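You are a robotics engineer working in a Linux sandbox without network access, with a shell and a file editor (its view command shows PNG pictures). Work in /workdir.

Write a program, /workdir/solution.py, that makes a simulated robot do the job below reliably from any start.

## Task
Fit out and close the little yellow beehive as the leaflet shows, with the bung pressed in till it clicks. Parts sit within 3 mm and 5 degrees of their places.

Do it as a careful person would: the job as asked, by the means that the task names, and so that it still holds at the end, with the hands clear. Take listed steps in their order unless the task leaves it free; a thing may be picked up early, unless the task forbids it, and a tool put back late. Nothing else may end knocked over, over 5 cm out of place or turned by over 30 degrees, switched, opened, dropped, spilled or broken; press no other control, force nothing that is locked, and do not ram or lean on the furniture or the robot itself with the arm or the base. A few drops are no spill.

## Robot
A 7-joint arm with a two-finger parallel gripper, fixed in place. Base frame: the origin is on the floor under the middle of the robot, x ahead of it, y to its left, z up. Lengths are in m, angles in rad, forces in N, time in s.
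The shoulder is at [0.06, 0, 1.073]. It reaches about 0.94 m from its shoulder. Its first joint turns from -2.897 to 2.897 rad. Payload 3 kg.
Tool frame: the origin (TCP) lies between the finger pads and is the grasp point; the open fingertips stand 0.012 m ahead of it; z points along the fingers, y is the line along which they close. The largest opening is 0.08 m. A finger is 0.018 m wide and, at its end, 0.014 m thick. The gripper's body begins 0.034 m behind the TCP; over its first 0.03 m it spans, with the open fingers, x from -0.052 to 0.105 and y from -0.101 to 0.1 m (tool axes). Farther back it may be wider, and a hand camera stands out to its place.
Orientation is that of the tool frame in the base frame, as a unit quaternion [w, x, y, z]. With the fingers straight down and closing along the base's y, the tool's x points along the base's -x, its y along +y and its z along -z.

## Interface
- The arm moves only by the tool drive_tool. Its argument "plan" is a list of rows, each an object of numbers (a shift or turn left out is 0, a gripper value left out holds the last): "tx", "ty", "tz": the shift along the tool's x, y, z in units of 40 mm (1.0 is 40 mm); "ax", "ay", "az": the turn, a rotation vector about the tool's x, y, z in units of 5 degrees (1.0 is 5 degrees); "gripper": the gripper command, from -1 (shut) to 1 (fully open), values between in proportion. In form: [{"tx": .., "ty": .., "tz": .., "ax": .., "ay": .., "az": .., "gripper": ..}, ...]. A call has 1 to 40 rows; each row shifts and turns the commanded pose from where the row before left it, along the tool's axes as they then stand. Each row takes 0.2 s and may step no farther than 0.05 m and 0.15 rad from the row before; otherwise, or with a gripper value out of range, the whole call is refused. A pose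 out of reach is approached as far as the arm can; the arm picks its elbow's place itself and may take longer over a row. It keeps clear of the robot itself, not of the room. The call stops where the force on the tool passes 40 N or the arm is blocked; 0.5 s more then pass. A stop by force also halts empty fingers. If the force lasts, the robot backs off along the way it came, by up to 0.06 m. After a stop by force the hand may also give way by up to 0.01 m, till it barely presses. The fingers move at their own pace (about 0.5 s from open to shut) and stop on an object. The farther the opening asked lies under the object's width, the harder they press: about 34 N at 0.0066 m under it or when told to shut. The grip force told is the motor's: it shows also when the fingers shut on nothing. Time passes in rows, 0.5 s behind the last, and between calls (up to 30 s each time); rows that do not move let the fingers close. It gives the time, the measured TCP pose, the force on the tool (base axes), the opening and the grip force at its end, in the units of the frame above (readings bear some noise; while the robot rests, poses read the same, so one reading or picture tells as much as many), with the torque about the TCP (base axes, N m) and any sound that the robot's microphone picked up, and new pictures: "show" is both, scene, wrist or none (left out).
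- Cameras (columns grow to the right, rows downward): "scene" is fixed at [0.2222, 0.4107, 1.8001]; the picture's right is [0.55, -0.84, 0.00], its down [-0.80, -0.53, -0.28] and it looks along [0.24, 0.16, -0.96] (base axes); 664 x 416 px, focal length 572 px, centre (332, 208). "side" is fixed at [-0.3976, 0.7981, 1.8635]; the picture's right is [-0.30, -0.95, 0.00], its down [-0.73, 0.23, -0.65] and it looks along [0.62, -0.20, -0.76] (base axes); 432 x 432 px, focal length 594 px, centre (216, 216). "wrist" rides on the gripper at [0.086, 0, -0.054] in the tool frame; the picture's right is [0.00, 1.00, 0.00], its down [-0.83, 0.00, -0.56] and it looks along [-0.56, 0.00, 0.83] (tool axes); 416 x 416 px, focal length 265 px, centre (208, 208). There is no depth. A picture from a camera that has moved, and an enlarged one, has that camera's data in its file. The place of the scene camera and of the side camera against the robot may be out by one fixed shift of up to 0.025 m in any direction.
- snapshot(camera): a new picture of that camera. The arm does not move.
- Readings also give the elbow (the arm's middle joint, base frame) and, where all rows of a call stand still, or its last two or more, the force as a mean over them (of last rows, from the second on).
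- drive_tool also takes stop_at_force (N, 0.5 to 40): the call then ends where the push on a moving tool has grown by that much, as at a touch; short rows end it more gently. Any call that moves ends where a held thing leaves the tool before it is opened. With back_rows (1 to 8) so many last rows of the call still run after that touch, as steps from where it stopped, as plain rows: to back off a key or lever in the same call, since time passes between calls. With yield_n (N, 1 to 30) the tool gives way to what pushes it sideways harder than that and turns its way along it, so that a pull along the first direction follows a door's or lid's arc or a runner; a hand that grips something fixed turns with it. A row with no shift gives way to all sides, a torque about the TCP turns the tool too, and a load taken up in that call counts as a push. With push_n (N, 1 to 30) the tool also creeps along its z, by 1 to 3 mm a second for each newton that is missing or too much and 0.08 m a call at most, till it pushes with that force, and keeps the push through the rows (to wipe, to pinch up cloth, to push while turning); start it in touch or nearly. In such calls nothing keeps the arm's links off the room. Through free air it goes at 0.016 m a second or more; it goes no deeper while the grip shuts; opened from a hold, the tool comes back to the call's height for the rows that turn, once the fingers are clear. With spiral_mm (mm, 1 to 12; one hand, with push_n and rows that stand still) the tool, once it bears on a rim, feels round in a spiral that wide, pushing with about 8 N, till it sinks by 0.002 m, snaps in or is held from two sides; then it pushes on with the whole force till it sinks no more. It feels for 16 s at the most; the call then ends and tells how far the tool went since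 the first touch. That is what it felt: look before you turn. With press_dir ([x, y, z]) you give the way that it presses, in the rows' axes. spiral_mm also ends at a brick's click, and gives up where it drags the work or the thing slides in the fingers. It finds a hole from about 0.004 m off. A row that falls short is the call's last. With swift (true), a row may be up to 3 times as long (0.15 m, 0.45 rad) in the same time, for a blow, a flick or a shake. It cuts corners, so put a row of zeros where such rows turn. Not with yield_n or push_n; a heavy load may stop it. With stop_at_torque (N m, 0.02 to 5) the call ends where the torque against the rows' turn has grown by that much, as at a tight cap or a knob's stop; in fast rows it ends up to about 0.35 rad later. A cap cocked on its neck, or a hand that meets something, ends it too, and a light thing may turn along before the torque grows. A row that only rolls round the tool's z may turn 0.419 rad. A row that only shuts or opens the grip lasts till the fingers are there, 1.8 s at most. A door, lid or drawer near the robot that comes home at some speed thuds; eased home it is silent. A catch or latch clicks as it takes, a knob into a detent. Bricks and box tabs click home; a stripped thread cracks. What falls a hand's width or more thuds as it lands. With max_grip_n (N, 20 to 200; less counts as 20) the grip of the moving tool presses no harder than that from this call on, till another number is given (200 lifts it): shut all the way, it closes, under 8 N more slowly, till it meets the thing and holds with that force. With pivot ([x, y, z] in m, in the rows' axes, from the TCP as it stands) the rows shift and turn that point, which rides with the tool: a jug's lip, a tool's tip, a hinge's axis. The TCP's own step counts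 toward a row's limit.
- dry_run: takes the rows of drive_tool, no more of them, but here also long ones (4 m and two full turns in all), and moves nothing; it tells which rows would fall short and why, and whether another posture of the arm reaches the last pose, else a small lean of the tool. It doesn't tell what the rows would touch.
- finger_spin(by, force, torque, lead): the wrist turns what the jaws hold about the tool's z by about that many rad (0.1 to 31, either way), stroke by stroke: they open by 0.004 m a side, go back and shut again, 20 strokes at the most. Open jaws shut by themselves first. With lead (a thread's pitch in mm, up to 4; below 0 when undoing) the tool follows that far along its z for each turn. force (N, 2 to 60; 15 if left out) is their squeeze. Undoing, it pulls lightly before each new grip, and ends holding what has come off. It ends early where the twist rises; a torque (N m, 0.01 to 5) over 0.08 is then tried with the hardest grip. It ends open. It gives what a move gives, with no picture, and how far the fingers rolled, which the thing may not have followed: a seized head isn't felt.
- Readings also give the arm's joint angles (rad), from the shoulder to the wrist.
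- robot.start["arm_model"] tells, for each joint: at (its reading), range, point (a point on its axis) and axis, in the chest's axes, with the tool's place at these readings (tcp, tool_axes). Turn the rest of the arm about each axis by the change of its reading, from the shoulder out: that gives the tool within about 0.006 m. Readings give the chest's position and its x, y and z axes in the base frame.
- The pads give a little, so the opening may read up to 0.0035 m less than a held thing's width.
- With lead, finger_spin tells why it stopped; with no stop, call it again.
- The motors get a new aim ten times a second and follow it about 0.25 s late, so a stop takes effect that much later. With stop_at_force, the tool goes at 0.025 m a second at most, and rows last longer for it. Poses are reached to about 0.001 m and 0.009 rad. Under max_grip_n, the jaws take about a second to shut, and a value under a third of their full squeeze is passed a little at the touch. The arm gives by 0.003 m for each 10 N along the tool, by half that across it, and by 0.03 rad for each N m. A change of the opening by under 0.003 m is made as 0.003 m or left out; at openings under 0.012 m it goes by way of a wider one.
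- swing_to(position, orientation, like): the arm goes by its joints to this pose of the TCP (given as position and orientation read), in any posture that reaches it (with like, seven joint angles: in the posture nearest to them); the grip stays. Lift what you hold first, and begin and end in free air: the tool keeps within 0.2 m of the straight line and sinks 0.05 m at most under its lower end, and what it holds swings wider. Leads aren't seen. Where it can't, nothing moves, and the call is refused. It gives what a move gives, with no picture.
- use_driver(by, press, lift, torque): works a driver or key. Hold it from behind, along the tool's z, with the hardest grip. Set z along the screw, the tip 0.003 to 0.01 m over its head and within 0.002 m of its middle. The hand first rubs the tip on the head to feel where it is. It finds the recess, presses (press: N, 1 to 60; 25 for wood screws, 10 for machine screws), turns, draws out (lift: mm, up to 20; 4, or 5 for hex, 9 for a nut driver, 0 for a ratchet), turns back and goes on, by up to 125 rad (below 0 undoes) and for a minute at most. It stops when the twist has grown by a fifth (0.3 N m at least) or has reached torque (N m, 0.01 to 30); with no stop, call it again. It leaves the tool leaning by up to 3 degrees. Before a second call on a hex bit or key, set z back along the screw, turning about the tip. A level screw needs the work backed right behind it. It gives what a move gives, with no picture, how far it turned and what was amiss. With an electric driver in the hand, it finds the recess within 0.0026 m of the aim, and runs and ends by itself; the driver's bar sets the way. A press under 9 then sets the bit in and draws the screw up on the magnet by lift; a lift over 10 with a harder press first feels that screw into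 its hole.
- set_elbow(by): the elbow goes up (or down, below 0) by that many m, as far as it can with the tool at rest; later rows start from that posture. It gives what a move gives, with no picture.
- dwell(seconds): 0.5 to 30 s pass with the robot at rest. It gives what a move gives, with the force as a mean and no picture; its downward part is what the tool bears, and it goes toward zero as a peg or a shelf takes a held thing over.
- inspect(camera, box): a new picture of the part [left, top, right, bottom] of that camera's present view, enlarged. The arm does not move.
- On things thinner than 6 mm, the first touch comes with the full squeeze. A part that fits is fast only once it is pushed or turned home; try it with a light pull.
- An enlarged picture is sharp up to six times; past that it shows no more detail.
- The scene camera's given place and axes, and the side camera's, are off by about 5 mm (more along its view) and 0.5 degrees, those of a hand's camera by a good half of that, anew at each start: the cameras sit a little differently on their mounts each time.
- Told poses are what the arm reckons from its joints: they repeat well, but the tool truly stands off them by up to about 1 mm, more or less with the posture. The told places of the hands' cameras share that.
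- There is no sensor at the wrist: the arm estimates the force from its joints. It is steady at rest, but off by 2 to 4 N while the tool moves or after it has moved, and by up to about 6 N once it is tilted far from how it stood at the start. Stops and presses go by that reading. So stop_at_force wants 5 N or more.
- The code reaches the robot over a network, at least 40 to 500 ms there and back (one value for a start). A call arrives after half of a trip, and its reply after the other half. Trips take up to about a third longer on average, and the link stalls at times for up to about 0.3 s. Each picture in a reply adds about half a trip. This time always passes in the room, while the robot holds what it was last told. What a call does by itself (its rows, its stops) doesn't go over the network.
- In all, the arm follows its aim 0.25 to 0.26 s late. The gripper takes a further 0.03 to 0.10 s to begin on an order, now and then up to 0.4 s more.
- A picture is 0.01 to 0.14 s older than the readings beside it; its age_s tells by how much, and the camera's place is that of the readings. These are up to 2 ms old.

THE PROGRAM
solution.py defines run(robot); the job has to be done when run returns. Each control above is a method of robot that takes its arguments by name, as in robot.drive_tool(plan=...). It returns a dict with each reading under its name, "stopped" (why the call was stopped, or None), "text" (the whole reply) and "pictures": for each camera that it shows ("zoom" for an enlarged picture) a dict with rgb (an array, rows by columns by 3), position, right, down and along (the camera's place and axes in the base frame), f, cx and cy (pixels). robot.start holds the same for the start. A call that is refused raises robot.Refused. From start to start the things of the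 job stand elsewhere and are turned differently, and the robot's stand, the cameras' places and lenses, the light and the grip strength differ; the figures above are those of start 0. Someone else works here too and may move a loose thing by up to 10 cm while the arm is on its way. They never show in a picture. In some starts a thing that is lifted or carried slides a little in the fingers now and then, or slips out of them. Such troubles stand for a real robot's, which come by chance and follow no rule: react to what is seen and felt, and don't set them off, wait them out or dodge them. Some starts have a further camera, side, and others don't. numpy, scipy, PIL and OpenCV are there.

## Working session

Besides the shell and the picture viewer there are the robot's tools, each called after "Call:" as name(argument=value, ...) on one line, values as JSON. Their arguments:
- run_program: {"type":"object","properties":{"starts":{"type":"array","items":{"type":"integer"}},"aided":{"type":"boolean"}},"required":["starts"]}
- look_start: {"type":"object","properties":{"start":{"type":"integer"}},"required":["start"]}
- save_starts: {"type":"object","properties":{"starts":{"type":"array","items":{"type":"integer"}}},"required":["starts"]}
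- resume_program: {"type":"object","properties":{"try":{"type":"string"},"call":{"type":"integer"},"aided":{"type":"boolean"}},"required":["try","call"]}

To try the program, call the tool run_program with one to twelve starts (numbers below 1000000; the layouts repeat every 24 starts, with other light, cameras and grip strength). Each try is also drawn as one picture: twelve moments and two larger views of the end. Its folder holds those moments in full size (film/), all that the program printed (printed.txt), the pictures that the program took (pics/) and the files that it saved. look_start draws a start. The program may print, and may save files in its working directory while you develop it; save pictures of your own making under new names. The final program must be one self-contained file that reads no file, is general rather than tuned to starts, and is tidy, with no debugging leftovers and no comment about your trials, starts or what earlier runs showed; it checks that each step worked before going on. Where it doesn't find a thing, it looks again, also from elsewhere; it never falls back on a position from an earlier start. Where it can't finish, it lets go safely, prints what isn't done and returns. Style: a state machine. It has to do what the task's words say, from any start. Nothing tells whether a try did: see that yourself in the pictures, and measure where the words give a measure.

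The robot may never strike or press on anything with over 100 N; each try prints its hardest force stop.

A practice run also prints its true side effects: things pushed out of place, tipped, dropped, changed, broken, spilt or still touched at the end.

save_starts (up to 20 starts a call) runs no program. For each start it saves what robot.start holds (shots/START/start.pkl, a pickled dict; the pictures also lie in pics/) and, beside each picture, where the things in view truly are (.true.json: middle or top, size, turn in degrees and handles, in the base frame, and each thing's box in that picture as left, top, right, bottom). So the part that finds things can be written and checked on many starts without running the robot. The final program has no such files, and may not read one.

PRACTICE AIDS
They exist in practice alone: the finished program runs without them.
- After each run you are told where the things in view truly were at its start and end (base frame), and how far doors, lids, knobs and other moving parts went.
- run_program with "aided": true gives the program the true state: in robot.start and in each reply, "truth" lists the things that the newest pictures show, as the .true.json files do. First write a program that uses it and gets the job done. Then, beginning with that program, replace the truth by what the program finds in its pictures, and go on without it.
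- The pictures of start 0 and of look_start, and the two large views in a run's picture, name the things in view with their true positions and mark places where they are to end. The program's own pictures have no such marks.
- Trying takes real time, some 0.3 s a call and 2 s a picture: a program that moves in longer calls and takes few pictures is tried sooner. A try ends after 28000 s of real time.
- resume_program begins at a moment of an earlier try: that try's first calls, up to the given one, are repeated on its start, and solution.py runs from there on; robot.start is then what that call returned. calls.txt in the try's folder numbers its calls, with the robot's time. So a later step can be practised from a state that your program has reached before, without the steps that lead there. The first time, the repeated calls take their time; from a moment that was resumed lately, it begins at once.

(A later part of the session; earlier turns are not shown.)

```bash
cd /workdir && wc -l src/* dev/* && cat src/00_header.py src/10_geometry.py src/20_shapes.py
```

```text
   11 src/00_header.py
  106 src/10_geometry.py
  114 src/20_shapes.py
  275 src/30_vision.py
  186 src/40_arm.py
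  168 src/50_bench.py
   92 src/60_steps.py
   67 dev/base.py
    5 dev/build.sh
    3 dev/cal.pkl
   23 dev/data.py
   75 dev/dimfit.py
   22 dev/e1.py
   36 dev/e2.py
   46 dev/e3.py
   34 dev/e4.py
   28 dev/e5.py
   36 dev/hook.py
   19 dev/load.py
   10 dev/mont.py
   31 dev/t_cal.py
   27 dev/t_find.py
   17 dev/t_plan.py
   21 dev/tools.py
    9 dev/truths.py
    8 dev/v.py
 1469 total
"""Fit out and close the little yellow beehive."""

import itertools
from dataclasses import dataclass

import cv2
import numpy as np
from scipy import fft, ndimage
from scipy.optimize import least_squares
from scipy.spatial.transform import Rotation

MM = 1e-3
DEG = np.pi / 180


# ----------------------------------------------------------------------------
# Poses (4 x 4 matrices) and boxes ([low corner, high corner])
# ----------------------------------------------------------------------------

def pose(rotation=None, position=(0, 0, 0)):
    T = np.eye(4)
    if rotation is not None:
        T[:3, :3] = rotation
    T[:3, 3] = position
    return T


def shift(x=0.0, y=0.0, z=0.0):
    return pose(None, (x, y, z))


def turn(x=0.0, y=0.0, z=0.0):
    return pose(Rotation.from_rotvec([x, y, z]).as_matrix())


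def upright(position, yaw):
    return shift(*position) @ turn(z=yaw)


def inverse(T):
    return pose(T[:3, :3].T, -T[:3, :3].T @ T[:3, 3])


def apply(T, points):
    return np.asarray(points) @ T[:3, :3].T + T[:3, 3]


def yaw_of(T):
    return np.arctan2(T[1, 0], T[0, 0])


def lean_of(T):
    return np.arccos(np.clip(T[2, 2], -1, 1))


def rotvec(R):
    return Rotation.from_matrix(R).as_rotvec()


def wrap(angle, period=2 * np.pi):
    return (angle + period / 2) % period - period / 2


def nudged(T, axes, change):
    """T after a shift and a turn (six numbers) along and about the frame `axes`."""
    return axes @ shift(*change[:3]) @ turn(*change[3:]) @ inverse(axes) @ T


def offset(T, reference):
    """Shift and turn (six numbers) of T in the frame `reference`."""
    relative = inverse(reference) @ T
    return np.r_[relative[:3, 3], rotvec(relative[:3, :3])]


def between(A, B, share):
    """The pose that share of the way from A to B."""
    rotation = turn(*share * rotvec(A[:3, :3].T @ B[:3, :3]))[:3, :3]
    return pose(A[:3, :3] @ rotation, A[:3, 3] + share * (B[:3, 3] - A[:3, 3]))


def boxes_mm(*spans):
    """Boxes from rows of (x0, x1, y0, y1, z0, z1) in mm."""
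    spans = np.sort(np.array(spans, float).reshape(-1, 3, 2), axis=2)
    return spans.transpose(0, 2, 1) * MM


def hidden(points, eye, boxes):
    """Which points have one of the boxes between them and the eye."""
    ray = eye - points
    ray = np.where(np.abs(ray) < 1e-9, 1e-9, ray)[:, None]
    low = (boxes[None, :, 0] + 2e-5 - points[:, None]) / ray
    high = (boxes[None, :, 1] - 2e-5 - points[:, None]) / ray
    enter, leave = np.minimum(low, high).max(2), np.maximum(low, high).min(2)
    return ((enter < leave) & (leave > 0) & (enter < 1)).any(1)


def gap(pose_a, boxes_a, pose_b, boxes_b):
    """Least distance between two sets of boxes by separating axes (below 0: they overlap)."""
    A, B = pose_a[:3, :3].T, pose_b[:3, :3].T
    axes = np.vstack([A, B, np.cross(A[:, None], B[None]).reshape(9, 3)])
    length = np.linalg.norm(axes, axis=1)
    axes = axes[length > 1e-3] / length[length > 1e-3, None]
    middle_a = apply(pose_a, boxes_a.mean(1)) @ axes.T
    middle_b = apply(pose_b, boxes_b.mean(1)) @ axes.T
    half_a = (boxes_a[:, 1] - boxes_a[:, 0]) / 2 @ np.abs(A @ axes.T)
    half_b = (boxes_b[:, 1] - boxes_b[:, 0]) / 2 @ np.abs(B @ axes.T)
    apart = np.abs(middle_a[:, None] - middle_b[None]) - half_a[:, None] - half_b[None]
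    return apart.max(2).min()


def distance(points, T, boxes):
    """Distance of each point from a set of boxes."""
    local = apply(inverse(T), points)[:, None]
    outside = np.maximum(np.maximum(boxes[None, :, 0] - local, local - boxes[None, :, 1]), 0)
    return np.linalg.norm(outside, axis=2).min(1)


# ----------------------------------------------------------------------------
# The kit. Each shape has its origin under its middle, z up; measures are in mm.
# ----------------------------------------------------------------------------

class Shape:
    """A body made of boxes, with points along its edges and the coloured face it is found by.

    rings: round edges as (radius, height). face: a level face as (colour, height, outline),
    the outline being a radius or a list of (x0, x1, y0, y1). hull: its boxes for collisions.
    blind: boxes that hide edges and have none. symmetry: how often it looks alike in a full turn.
    """

    def __init__(self, spans, face=None, rings=(), hull=None, blind=(), step=3.0, symmetry=2):
        self.boxes = boxes_mm(*spans, *blind)
        self.hull = self.boxes if hull is None else boxes_mm(*hull)
        self.face, self.symmetry = face, symmetry
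        self.low, self.high = self.hull[:, 0].min(0), self.hull[:, 1].max(0)
        self.middle = (self.low + self.high) / 2
        self.radius = np.linalg.norm(self.high - self.low) / 2
        edges = list(self._box_edges(boxes_mm(*spans), step * MM))
        for radius, height in rings:
            angle = np.arange(0, 2 * np.pi, step / 2 / radius)
            c, s, zero = np.cos(angle), np.sin(angle), np.zeros_like(angle)
            edges.append((np.c_[radius * c, radius * s, zero + height] * MM, np.c_[-s, c, zero],
                          np.full(len(angle), height == max(h for _, h in rings))))
        self.points, self.tangents, self.on_top = (np.concatenate(part) for part in zip(*edges))

    def corners(self, T, margin=0.0):
        return apply(T, list(itertools.product(*zip(self.low - margin, self.high + margin))))

    def alike(self, T):
        """The poses in which it looks as it does at T."""
        return [T @ turn(z=2 * np.pi * k / self.symmetry) for k in range(self.symmetry)]

    def _box_edges(self, boxes, step):
        """Points, directions and a 'bounds a top face' mark for the outer edges of the boxes."""
        unit = np.eye(3)
        for box, along, i, j in itertools.product(boxes, range(3), (0, 1), (0, 1)):
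            u, v = (along + 1) % 3, (along + 2) % 3
            count = max(1, int((box[1, along] - box[0, along]) / step))
            share = np.outer((np.arange(count) + 0.5) / count, unit[along]) + i * unit[u] + j * unit[v]
            points = box[0] + share * (box[1] - box[0])
            filled = 0
            for du, dv in itertools.product((-5e-5, 5e-5), repeat=2):
                probe = (points + du * unit[u] + dv * unit[v])[:, None]
                filled += ((probe > self.boxes[:, 0]) & (probe < self.boxes[:, 1])).all(2).any(1)
            keep = filled == 1
            yield points[keep], np.tile(unit[along], (keep.sum(), 1)), share[keep, 2] == 1


NOTCH_X = (22, -12, -46, -80)       # frame notches along the hive
SLOT_X = 46                         # excluder slot
CRADLE = (-30, -73)                 # the entrance block's place on the landing board
RACK_X = (-70.5, -23.5, 23.5, 70.5)  # frame notches along the frame holder


def notched_walls(half_length, floor, notches, half_width):
    """The two long walls of the hive or the frame holder, with notches for the frames' lugs."""
    cuts = sorted(x + side * half_width for x in notches for side in (-1, 1))
    ends = [-half_length] + cuts + [half_length]
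    spans = []
    for s in (-1, 1):
        spans.append((-half_length, half_length, s * 55.7, s * 60, floor, 100))
        for k, (a, b) in enumerate(zip(ends, ends[1:])):
            spans.append((a, b, s * 48, s * 55.7, floor, 91 if k % 2 else 100))
    return spans


def hive_shape():
    walls = notched_walls(109, 10, NOTCH_X, 8.65)
    spans = [span for span in walls if not (span[0] > 0 and span[1] == 109)]
    x = CRADLE[0]
    for s in (-1, 1):
        spans += [(NOTCH_X[0] + 8.65, SLOT_X - 3, s * 48, s * 55.7, 10, 100),
                  (SLOT_X - 3, SLOT_X + 3, s * 52, s * 55.7, 10, 100),
                  (SLOT_X + 3, 109, s * 48, s * 55.7, 10, 100),
                  (s * 97, s * 109, -48, 48, 10, 100),
                  (x + s * 26, x + s * 32.7, -89.7, -60, 10, 15.7)]
    spans += [(-109, 109, -60, 60, 0, 10), (x - 45, x + 45, -96, -60, 0, 10),
              (x - 26, x + 26, -89.7, -86, 10, 12.6)]
    rim = [(-109, 109, 48, 60), (-109, 109, -60, -48), (-109, -97, -60, 60), (97, 109, -60, 60)]
    return Shape(spans, ("yellow", 100, rim),
                 hull=[(*wall, 0, 100) for wall in rim] + [(x - 45, x + 45, -96, -60, 0, 15.7)], symmetry=1)


def rack_shape(filled):
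    """The frame holder with the top bars of the frames that hang at these places."""
    walls = [(-90, 90, 48, 60), (-90, 90, -60, -48)]
    bars = [(x - 8, x + 8, -55, 55) for x in filled]
    spans = notched_walls(90, 8, [x for x in RACK_X if x not in filled], 8.65) + [(-90, 90, -60, 60, 0, 8)]
    return Shape(spans + [(*bar, 92, 99.9) for bar in bars], ("pale", 100, walls + bars),
                 hull=[(*wall, 0, 100) for wall in walls], blind=[(x - 4, x + 4, -44, 44, 15, 92) for x in filled])


HIVE = hive_shape()
STAND = Shape([(-24, 24, -60, 60, 0, 22)], ("white", 93, [(-2, 2, -51, 51)]), hull=[(-24, 24, -60, 60, 0, 22)],
              blind=[(-6, 6, -52, 52, 22, 93)])
EXCLUDER = Shape([(-2, 2, -51, 51, 0, 88)], ("white", 88, [(-2, 2, -51, 51)]), step=2.0)
FEEDER = Shape([(-20.5, 20.5, -45, 45, 0, 3), (-20.5, -18.2, -45, 45, 3, 68), (18.2, 20.5, -45, 45, 3, 68),
                (-18.2, 18.2, -45, -42.7, 3, 68), (-18.2, 18.2, 42.7, 45, 3, 68), (-17.7, 17.7, -6, 6, 3, 88)],
               ("blue", 55, [(-21, 21, -45, 45)]), hull=[(-21, 21, -45.5, 45.5, 0, 68), (-18, 18, -6, 6, 68, 88)])
FRAME = Shape([(-8, 8, -55, 55, 76, 84), (-4, 4, -44, 44, 0, 76)], ("pale", 84, [(-8, 8, -55, 55)]), step=2.0)
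BLOCK = Shape([(-25, -7, -12, 12, 0, 22), (7, 25, -12, 12, 0, 22), (-7, 7, -12, 12, 8, 22)],
              ("red", 18, [(-25, 25, -12, 12)]), hull=[(-25, 25, -12, 12, 0, 22)], step=1.5)
BOARD = Shape([(-109, 109, -60, 60, 0, 6), (-56, -42, -56, 56, 6, 20), (42, 56, -56, 56, 6, 20)],
              ("pale", 6, [(-109, 109, -60, 60)]), rings=[(13.4, 6.05)])
BUNG = Shape([], ("tan", 17, 18.5), rings=[(18.4, 17.5), (18.5, 6)], hull=[(-18.5, 18.5, -18.5, 18.5, 0, 17.5)],
             blind=[(-17, 17, -7, 7, 6, 17.4), (-7, 7, -17, 17, 6, 17.4), (-13, 13, -13, 13, 6, 17.4)], symmetry=12)
ROOF = Shape([(-120.5, 120.5, -71.5, 71.5, 0, 35), (-49.7, 49.7, -9.8, 9.8, 35, 56)],
             ("white", 35, [(-120.5, 120.5, -71.5, 71.5)]))
LEAFLET = Shape([(-210, 210, 0, 1, 0, 297)], step=6.0, symmetry=1)
LEAFLET_LEAN = turn(x=-27 * DEG)
```

```bash
cd /workdir && cat src/30_vision.py
```

```text
# ----------------------------------------------------------------------------
# Seeing: colour finds a thing roughly, its edges give the exact pose
# ----------------------------------------------------------------------------

# For each colour, the mix of red, green and blue in which it stands out from the table.
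COLOURS = {"yellow": (0, 1, -1), "pale": (0, 0.6, 0), "tan": (0, 1, 0), "white": (0, 0, 0.5),
           "blue": (-1, 0, 0.8), "red": (1, -1.4, 0)}

# How freely a fit may shift and turn a thing (standard deviations).
MM_DEG = np.array([MM] * 3 + [DEG] * 3)
ON_TABLE = MM_DEG * [5, 5, 0.5, 0.1, 0.1, 5]
ANYWHERE = MM_DEG * [30, 30, 30, 1, 1, 5]


def sample(image, pixels):
    pixels = (pixels - 0.5).astype(np.float32)
    return cv2.remap(image, pixels[..., 0], pixels[..., 1], cv2.INTER_LINEAR, borderMode=cv2.BORDER_REPLICATE)


class View:
    """One picture with its camera. `cover` lists (pose, boxes) of what is known to block the view."""

    def __init__(self, picture, mount=np.eye(4), cover=()):
        axes = np.array([picture["right"], picture["down"], picture["along"]], float).T
        self.told = pose(Rotation.from_matrix(axes).as_matrix(), picture["position"])
        self.camera = self.told @ mount
        self.f = picture["f"]
        self.centre = np.array([picture["cx"], picture["cy"]])
        self.image = cv2.GaussianBlur(np.asarray(picture["rgb"], np.float32), (0, 0), 0.8)
        self.size = np.array(self.image.shape[1::-1])
        self.cover = list(cover)
        gx, gy = (cv2.Sobel(self.image, cv2.CV_32F, *order) / 8 for order in ((1, 0), (0, 1)))
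        xx, yy, xy = (gx * gx).sum(2), (gy * gy).sum(2), (gx * gy).sum(2)
        slope = np.sqrt(xx + yy)
        self.grain = 1.0 + 1.5 * np.percentile(slope, 40)
        crest = slope > 0.75 * cv2.dilate(slope, np.ones((3, 3)))
        strength = crest * slope ** 2 / (slope ** 2 + (2 * self.grain) ** 2)
        self.edges = np.dstack([xx - yy, 2 * xy]) * (strength / (slope ** 2 + 1e-6))[..., None]

    @property
    def eye(self):
        return self.camera[:3, 3]

    def project(self, points):
        local = apply(inverse(self.camera), points)
        return self.centre + self.f * local[..., :2] / np.maximum(local[..., 2:], 1e-3)

    def shows(self, points, others=()):
        """Which points lie in the picture with nothing known before them."""
        pixels = self.project(points)
        seen = ((pixels > 4) & (pixels < self.size - 4)).all(1)
        for T, boxes in [*self.cover, *others]:
            if seen.any():
                back = inverse(T)
                seen[seen] = ~hidden(apply(back, points[seen]), apply(back, self.eye), boxes)
        return seen


class Outline:
    """The edges of a shape at a pose as one view should show them."""

    def __init__(self, shape, T, view, others=()):
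        points = apply(T, shape.points)
        pixels = view.project(points)
        directions = shape.tangents @ T[:3, :3].T
        along = (view.project(points + MM * directions) - pixels) / MM
        scale = view.f / np.linalg.norm(points - view.eye, axis=1)
        length = np.linalg.norm(along, axis=1)
        keep = view.shows(points, [(T, shape.boxes), *others]) & (length > 0.3 * scale)
        self.view, self.on_top, self.directions = view, shape.on_top[keep], directions[keep]
        self.points, self.pixels, self.scale = points[keep], pixels[keep], scale[keep]
        self.tangents = along[keep] / length[keep, None]
        self.normals = self.tangents[:, ::-1] * [-1, 1]
        self.share_seen = keep[shape.on_top].mean()

    def measure(self, reach):
        """How far (pixels) the picture's edge lies from each point, within `reach` (m), and its weight."""
        width = np.clip(reach * self.scale, 2.0, 30.0)[:, None]
        steps = np.arange(-np.ceil(width.max()) - 1.5, np.ceil(width.max()) + 1.6, 0.5)
        line = self.pixels[:, None] + steps[None, :, None] * self.normals[:, None]
        profile = sum(sample(self.view.image, line + k * self.tangents[:, None]) for k in (-2, 0, 2)) / 3
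        slope = np.linalg.norm(profile[:, 4:] - profile[:, :-4], axis=2) / 2
        before, here, after, steps = slope[:, :-2], slope[:, 1:-1], slope[:, 2:], steps[3:-3]
        peaks = (here > before) & (here >= after) & (np.abs(steps) <= width) & (here > self.view.grain)
        merit = peaks * np.sqrt(here) * np.exp(-(steps / width) ** 2)
        best = np.arange(len(merit)), merit.argmax(1)
        curve = np.minimum(before[best] - 2 * here[best] + after[best], -1e-6)
        miss = steps[best[1]] + np.clip(0.25 * (before[best] - after[best]) / curve, -0.25, 0.25)
        return miss, peaks[best] * np.minimum(here[best] / (4 * self.view.grain), 1)

    def equations(self, reach, axes):
        """Weighted linear equations for a small motion of the points in the frame `axes`."""
        miss, weight = self.measure(reach)
        doubt = np.maximum(0.25 * reach * self.scale, 0.5)
        weight = np.sqrt(weight / (1 + (miss / doubt) ** 2) ** 2) / doubt * 0.25
        local = apply(inverse(self.view.camera), self.points)
        inward = -(self.normals * local[:, :2]).sum(1) / local[:, 2]
        pull = np.c_[self.normals, inward] * (self.view.f / local[:, 2:]) @ self.view.camera[:3, :3].T
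        pull = pull @ axes[:3, :3]
        return np.c_[pull, np.cross(apply(inverse(axes), self.points), pull)] * weight[:, None], miss * weight

    def support(self):
        """The share of the top edges that the picture shows where they should be."""
        if self.on_top.sum() < 12:
            return 0.0
        miss, weight = self.measure(0.6 * MM)
        close = np.abs(miss) < np.maximum(0.5 * MM * self.scale, 0.9)
        return float((close * np.minimum(2 * weight, 1))[self.on_top].mean())


def middle_axes(shape, T):
    return T @ shift(*shape.middle)


def fit(shape, T, views, spread, reach=2 * MM, axes=None, others=()):
    """Pull the shape's edges onto the pictures'; `spread` says how freely it moves in `axes`."""
    axes = middle_axes(shape, T) if axes is None else axes
    start, change = T, np.zeros(6)
    for width in np.maximum(reach * np.array([1, 1, 0.7, 0.5, 0.35, 0.25, 0.25]), 0.5 * MM):
        normal, pull = np.diag(1 / spread ** 2), -change / spread ** 2
        for view in views:
            outline = Outline(shape, T, view, others)
            if len(outline.points):
                rows, miss = outline.equations(width, axes)
                normal, pull = normal + rows.T @ rows, pull + rows.T @ miss
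        change = change + np.linalg.solve(normal, pull)
        T = nudged(start, axes, change)
    return T


def support(shape, T, views, others=()):
    """How well the views bear the pose out (0 to 1), each by how much of the shape it shows."""
    outlines = [Outline(shape, T, view, others) for view in views]
    seen = np.array([outline.share_seen for outline in outlines])
    return float(seen @ [outline.support() for outline in outlines] / max(seen.sum(), 0.15))


def scan(shape, T, view, spans, axes=None, others=(), keep=3):
    """The best few poses on a grid round T; `spans` gives (half range, step) for each of six motions, or None."""
    axes = middle_axes(shape, T) if axes is None else axes
    outline = Outline(shape, T, view, others)
    if len(outline.points) < 12:
        return []
    pick = np.unique(np.linspace(0, len(outline.points) - 1, 160).astype(int))
    ranges = [np.arange(-round(s[0] / s[1]), round(s[0] / s[1]) + 1) * s[1] if s else np.zeros(1) for s in spans]
    coarse = max(s[1] for s in spans[:3] if s) * np.median(outline.scale)
    edges = cv2.GaussianBlur(view.edges, (0, 0), max(0.45 * coarse, 0.7))
    shifts = np.array(list(itertools.product(*ranges[:3])))
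    turns = np.array(list(itertools.product(*ranges[3:])))
    ends = [apply(inverse(axes), outline.points[pick] + k * outline.directions[pick]) for k in (0, MM)]
    scores = []
    for angles in turns:
        points, ahead = (apply(axes @ turn(*angles), end) for end in ends)
        along = view.project(ahead) - view.project(points)
        double = 2 * np.arctan2(along[:, 1], along[:, 0])
        pixels = view.project(points[None] + (shifts @ axes[:3, :3].T)[:, None])
        found = sample(edges, pixels) * ((pixels > 0) & (pixels < view.size)).all(2, keepdims=True)
        agree = -(found[..., 0] * np.cos(double) + found[..., 1] * np.sin(double))
        scores.append(np.maximum(agree, 0) @ np.where(outline.on_top[pick], 1.0, 0.5))
    scores = np.array(scores).reshape([len(r) for r in ranges[3:] + ranges[:3]])
    peaks = np.argwhere(scores == ndimage.maximum_filter(scores, 3, mode="nearest"))
    peaks = peaks[np.argsort(-scores[tuple(peaks.T)])[:keep]]
    return [nudged(T, axes, np.array([r[i] for r, i in zip(ranges, np.roll(peak, 3))])) for peak in peaks]


def track(shape, T, views, spans, spread=ON_TABLE, axes=None, others=()):
    """The best pose near T, and its support."""
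    view = max(views, key=lambda v: Outline(shape, T, v, others).share_seen * np.sqrt(v.f))
    reach = max(s[1] for s in spans[:3] if s)
    poses = [fit(shape, guess, views, spread, reach, axes, others) for guess in scan(shape, T, view, spans, axes, others)]
    return max(((P, support(shape, P, views, others)) for P in poses), key=lambda r: r[1], default=(T, 0.0))


def spans_for(shape, ranges, step=2 * MM):
    """Search spans from six half ranges in mm and degrees; turns are stepped to suit the shape's size."""
    steps = [step] * 3 + [1.3 * step / shape.radius] * 3
    spans = [(half, size) if half else None for half, size in zip(MM_DEG * ranges, steps)]
    return spans if shape.symmetry <= 2 else spans[:5] + [None]


def face_masks(outline, yaw, cell, half):
    """Weights for the means over a face and over a band round it."""
    grid = np.arange(-half, half + 1) * cell / MM
    x = grid[:, None] * np.cos(yaw) + grid[None] * np.sin(yaw)
    y = grid[None] * np.cos(yaw) - grid[:, None] * np.sin(yaw)
    if np.isscalar(outline):
        depth = np.hypot(x, y) - outline
    else:
        depth = np.min([np.max([x0 - x, x - x1, y0 - y, y - y1], axis=0) for x0, x1, y0, y1 in outline], axis=0)
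    inside = np.clip(0.5 - depth * MM / cell, 0, 1)
    band = (depth > 2) & (depth < 11)
    return np.float32(inside / inside.sum()), np.float32(band / band.sum())


def spot(shape, view, floor, middle, radius, others=(), keep=4):
    """Likely upright poses of the shape on the level `floor` within `radius` of `middle`, with scores."""
    colour, height, outline = shape.face
    cell = (3.5 if shape.radius > 0.08 else 2.5) * MM
    half = int(np.ceil((shape.radius + 12 * MM) / cell))
    count = fft.next_fast_len(2 * (int(radius / cell) + half), real=True)
    line = (np.arange(count) - count // 2) * cell
    x, y = np.meshgrid(middle[0] + line, middle[1] + line, indexing="ij")
    points = np.dstack([x, y, np.full_like(x, floor + height * MM)])
    coarse = points[1::3, 1::3]
    seen = view.shows(coarse.reshape(-1, 3), others).reshape(coarse.shape[:2])
    seen = cv2.resize(np.float32(seen), (count, count), interpolation=cv2.INTER_NEAREST) > 0
    if not seen.any():
        return []
    tone = sample(np.maximum(view.image @ np.float32(COLOURS[colour]), 0), view.project(points))
    tone = (tone - np.median(tone[seen])) * seen
    plain, squared = fft.rfft2(tone), fft.rfft2(tone ** 2)
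    yaws = [0.0] if np.isscalar(outline) else np.arange(0, np.pi, min(10 * DEG, 8 * MM / shape.radius))
    best, best_yaw = np.full(x.shape, -np.inf), np.zeros(x.shape)
    for yaw in yaws:
        inside, band = (fft.rfft2(mask, x.shape).conj() for mask in face_masks(outline, yaw, cell, half))
        a, b, power = (fft.irfft2(s, x.shape) for s in (plain * inside, plain * band, squared * (inside + band) / 2))
        score = (a - b) / 2 / np.sqrt(np.maximum(power - (a + b) ** 2 / 4, 0) + 8 ** 2)
        best_yaw[score > best] = yaw
        best = np.maximum(best, score)
    best, best_yaw = (np.roll(image, (half, half), (0, 1)) for image in (best, best_yaw))
    best[np.hypot(x - middle[0], y - middle[1]) > radius] = 0
    peaks = np.argwhere((best == ndimage.maximum_filter(best, 11)) & (best > 0.25))
    peaks = peaks[np.argsort(-best[tuple(peaks.T)])[:keep]]
    return [(upright((x[i, j], y[i, j], floor), best_yaw[i, j]), float(best[i, j])) for i, j in peaks]


def spot_leaflet(views, hive):
    """The pose behind the hive where a leaning sheet's outline best parts white from its ground, or None."""
    half_width, _, height = LEAFLET.high
    rim = np.array([(x * half_width, 0, 0, 0, 0, -1) for x in np.linspace(-1, 1, 15)]
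                   + [(s * half_width, 0, z * height, s, 0, 0) for s in (-1, 1) for z in np.linspace(0.05, 0.95, 12)])
    places = apply(hive, list(itertools.product(np.arange(-0.2, 0.2, 0.005), np.arange(0.07, 0.35, 0.005), [0])))
    best, best_pose = 12.0, None
    for yaw in np.arange(-16, 17, 2) * DEG:
        R, score = turn(z=yaw_of(hive) + yaw) @ LEAFLET_LEAN, 0
        for view in views:
            tone = view.image @ np.float32([-0.6, 0, 1])
            inner, outer = (view.project(places[:, None] + apply(R, rim[:, :3] + s * 6 * MM * rim[:, 3:]))
                            for s in (-1, 1))
            shown = ((inner > 0) & (inner < view.size) & (outer > 0) & (outer < view.size)).all(2)
            score = score + (shown * np.clip((sample(tone, inner) - sample(tone, outer)) / 25, -1, 1)).sum(1)
        if score.max() > best:
            best, best_pose = score.max(), shift(*places[score.argmax()]) @ R
    return best_pose


def spot_hive(view, floors, middle, radius):
    """The hive's pose and its support, on a table of unknown height."""
    guesses = [guess for floor in floors for guess in spot(HIVE, view, floor, middle, radius, keep=1)]
    if not guesses:
        return None, 0.0
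    T = max(guesses, key=lambda guess: guess[1])[0]
    spans = spans_for(HIVE, (15, 15, 15, 0, 0, 5), 3 * MM)
    return max((track(HIVE, T @ turn(z=flip), [view], spans, ANYWHERE) for flip in (0, np.pi)), key=lambda r: r[1])


def calibrate(sightings):
    """The hive's pose and the hand camera's true seat from (view, hive pose) pairs taken from several sides."""
    rim = shift(z=HIVE.high[2])
    first = upright(apply(sightings[0][1], rim[:3, 3]), yaw_of(sightings[0][1]))
    spread = np.r_[MM_DEG * [20, 20, 20, 0.05, 0.05, 5], MM_DEG * [2.5, 2.5, 2.5, 0.3, 0.3, 0.3]]
    noise = MM_DEG * [0.3, 0.3, 0.4, 0.1, 0.1, 0.05]

    def unpack(x):
        return nudged(first, first, (x * spread)[:6]), nudged(np.eye(4), np.eye(4), (x * spread)[6:])

    def misses(x):
        top, mount = unpack(x)
        return np.concatenate([x] + [offset(view.told @ mount @ inverse(view.camera) @ T @ rim, top) / noise
                                     for view, T in sightings])

    top, mount = unpack(least_squares(misses, np.zeros(12), loss="soft_l1", f_scale=2).x)
    return top @ inverse(rim), mount
```

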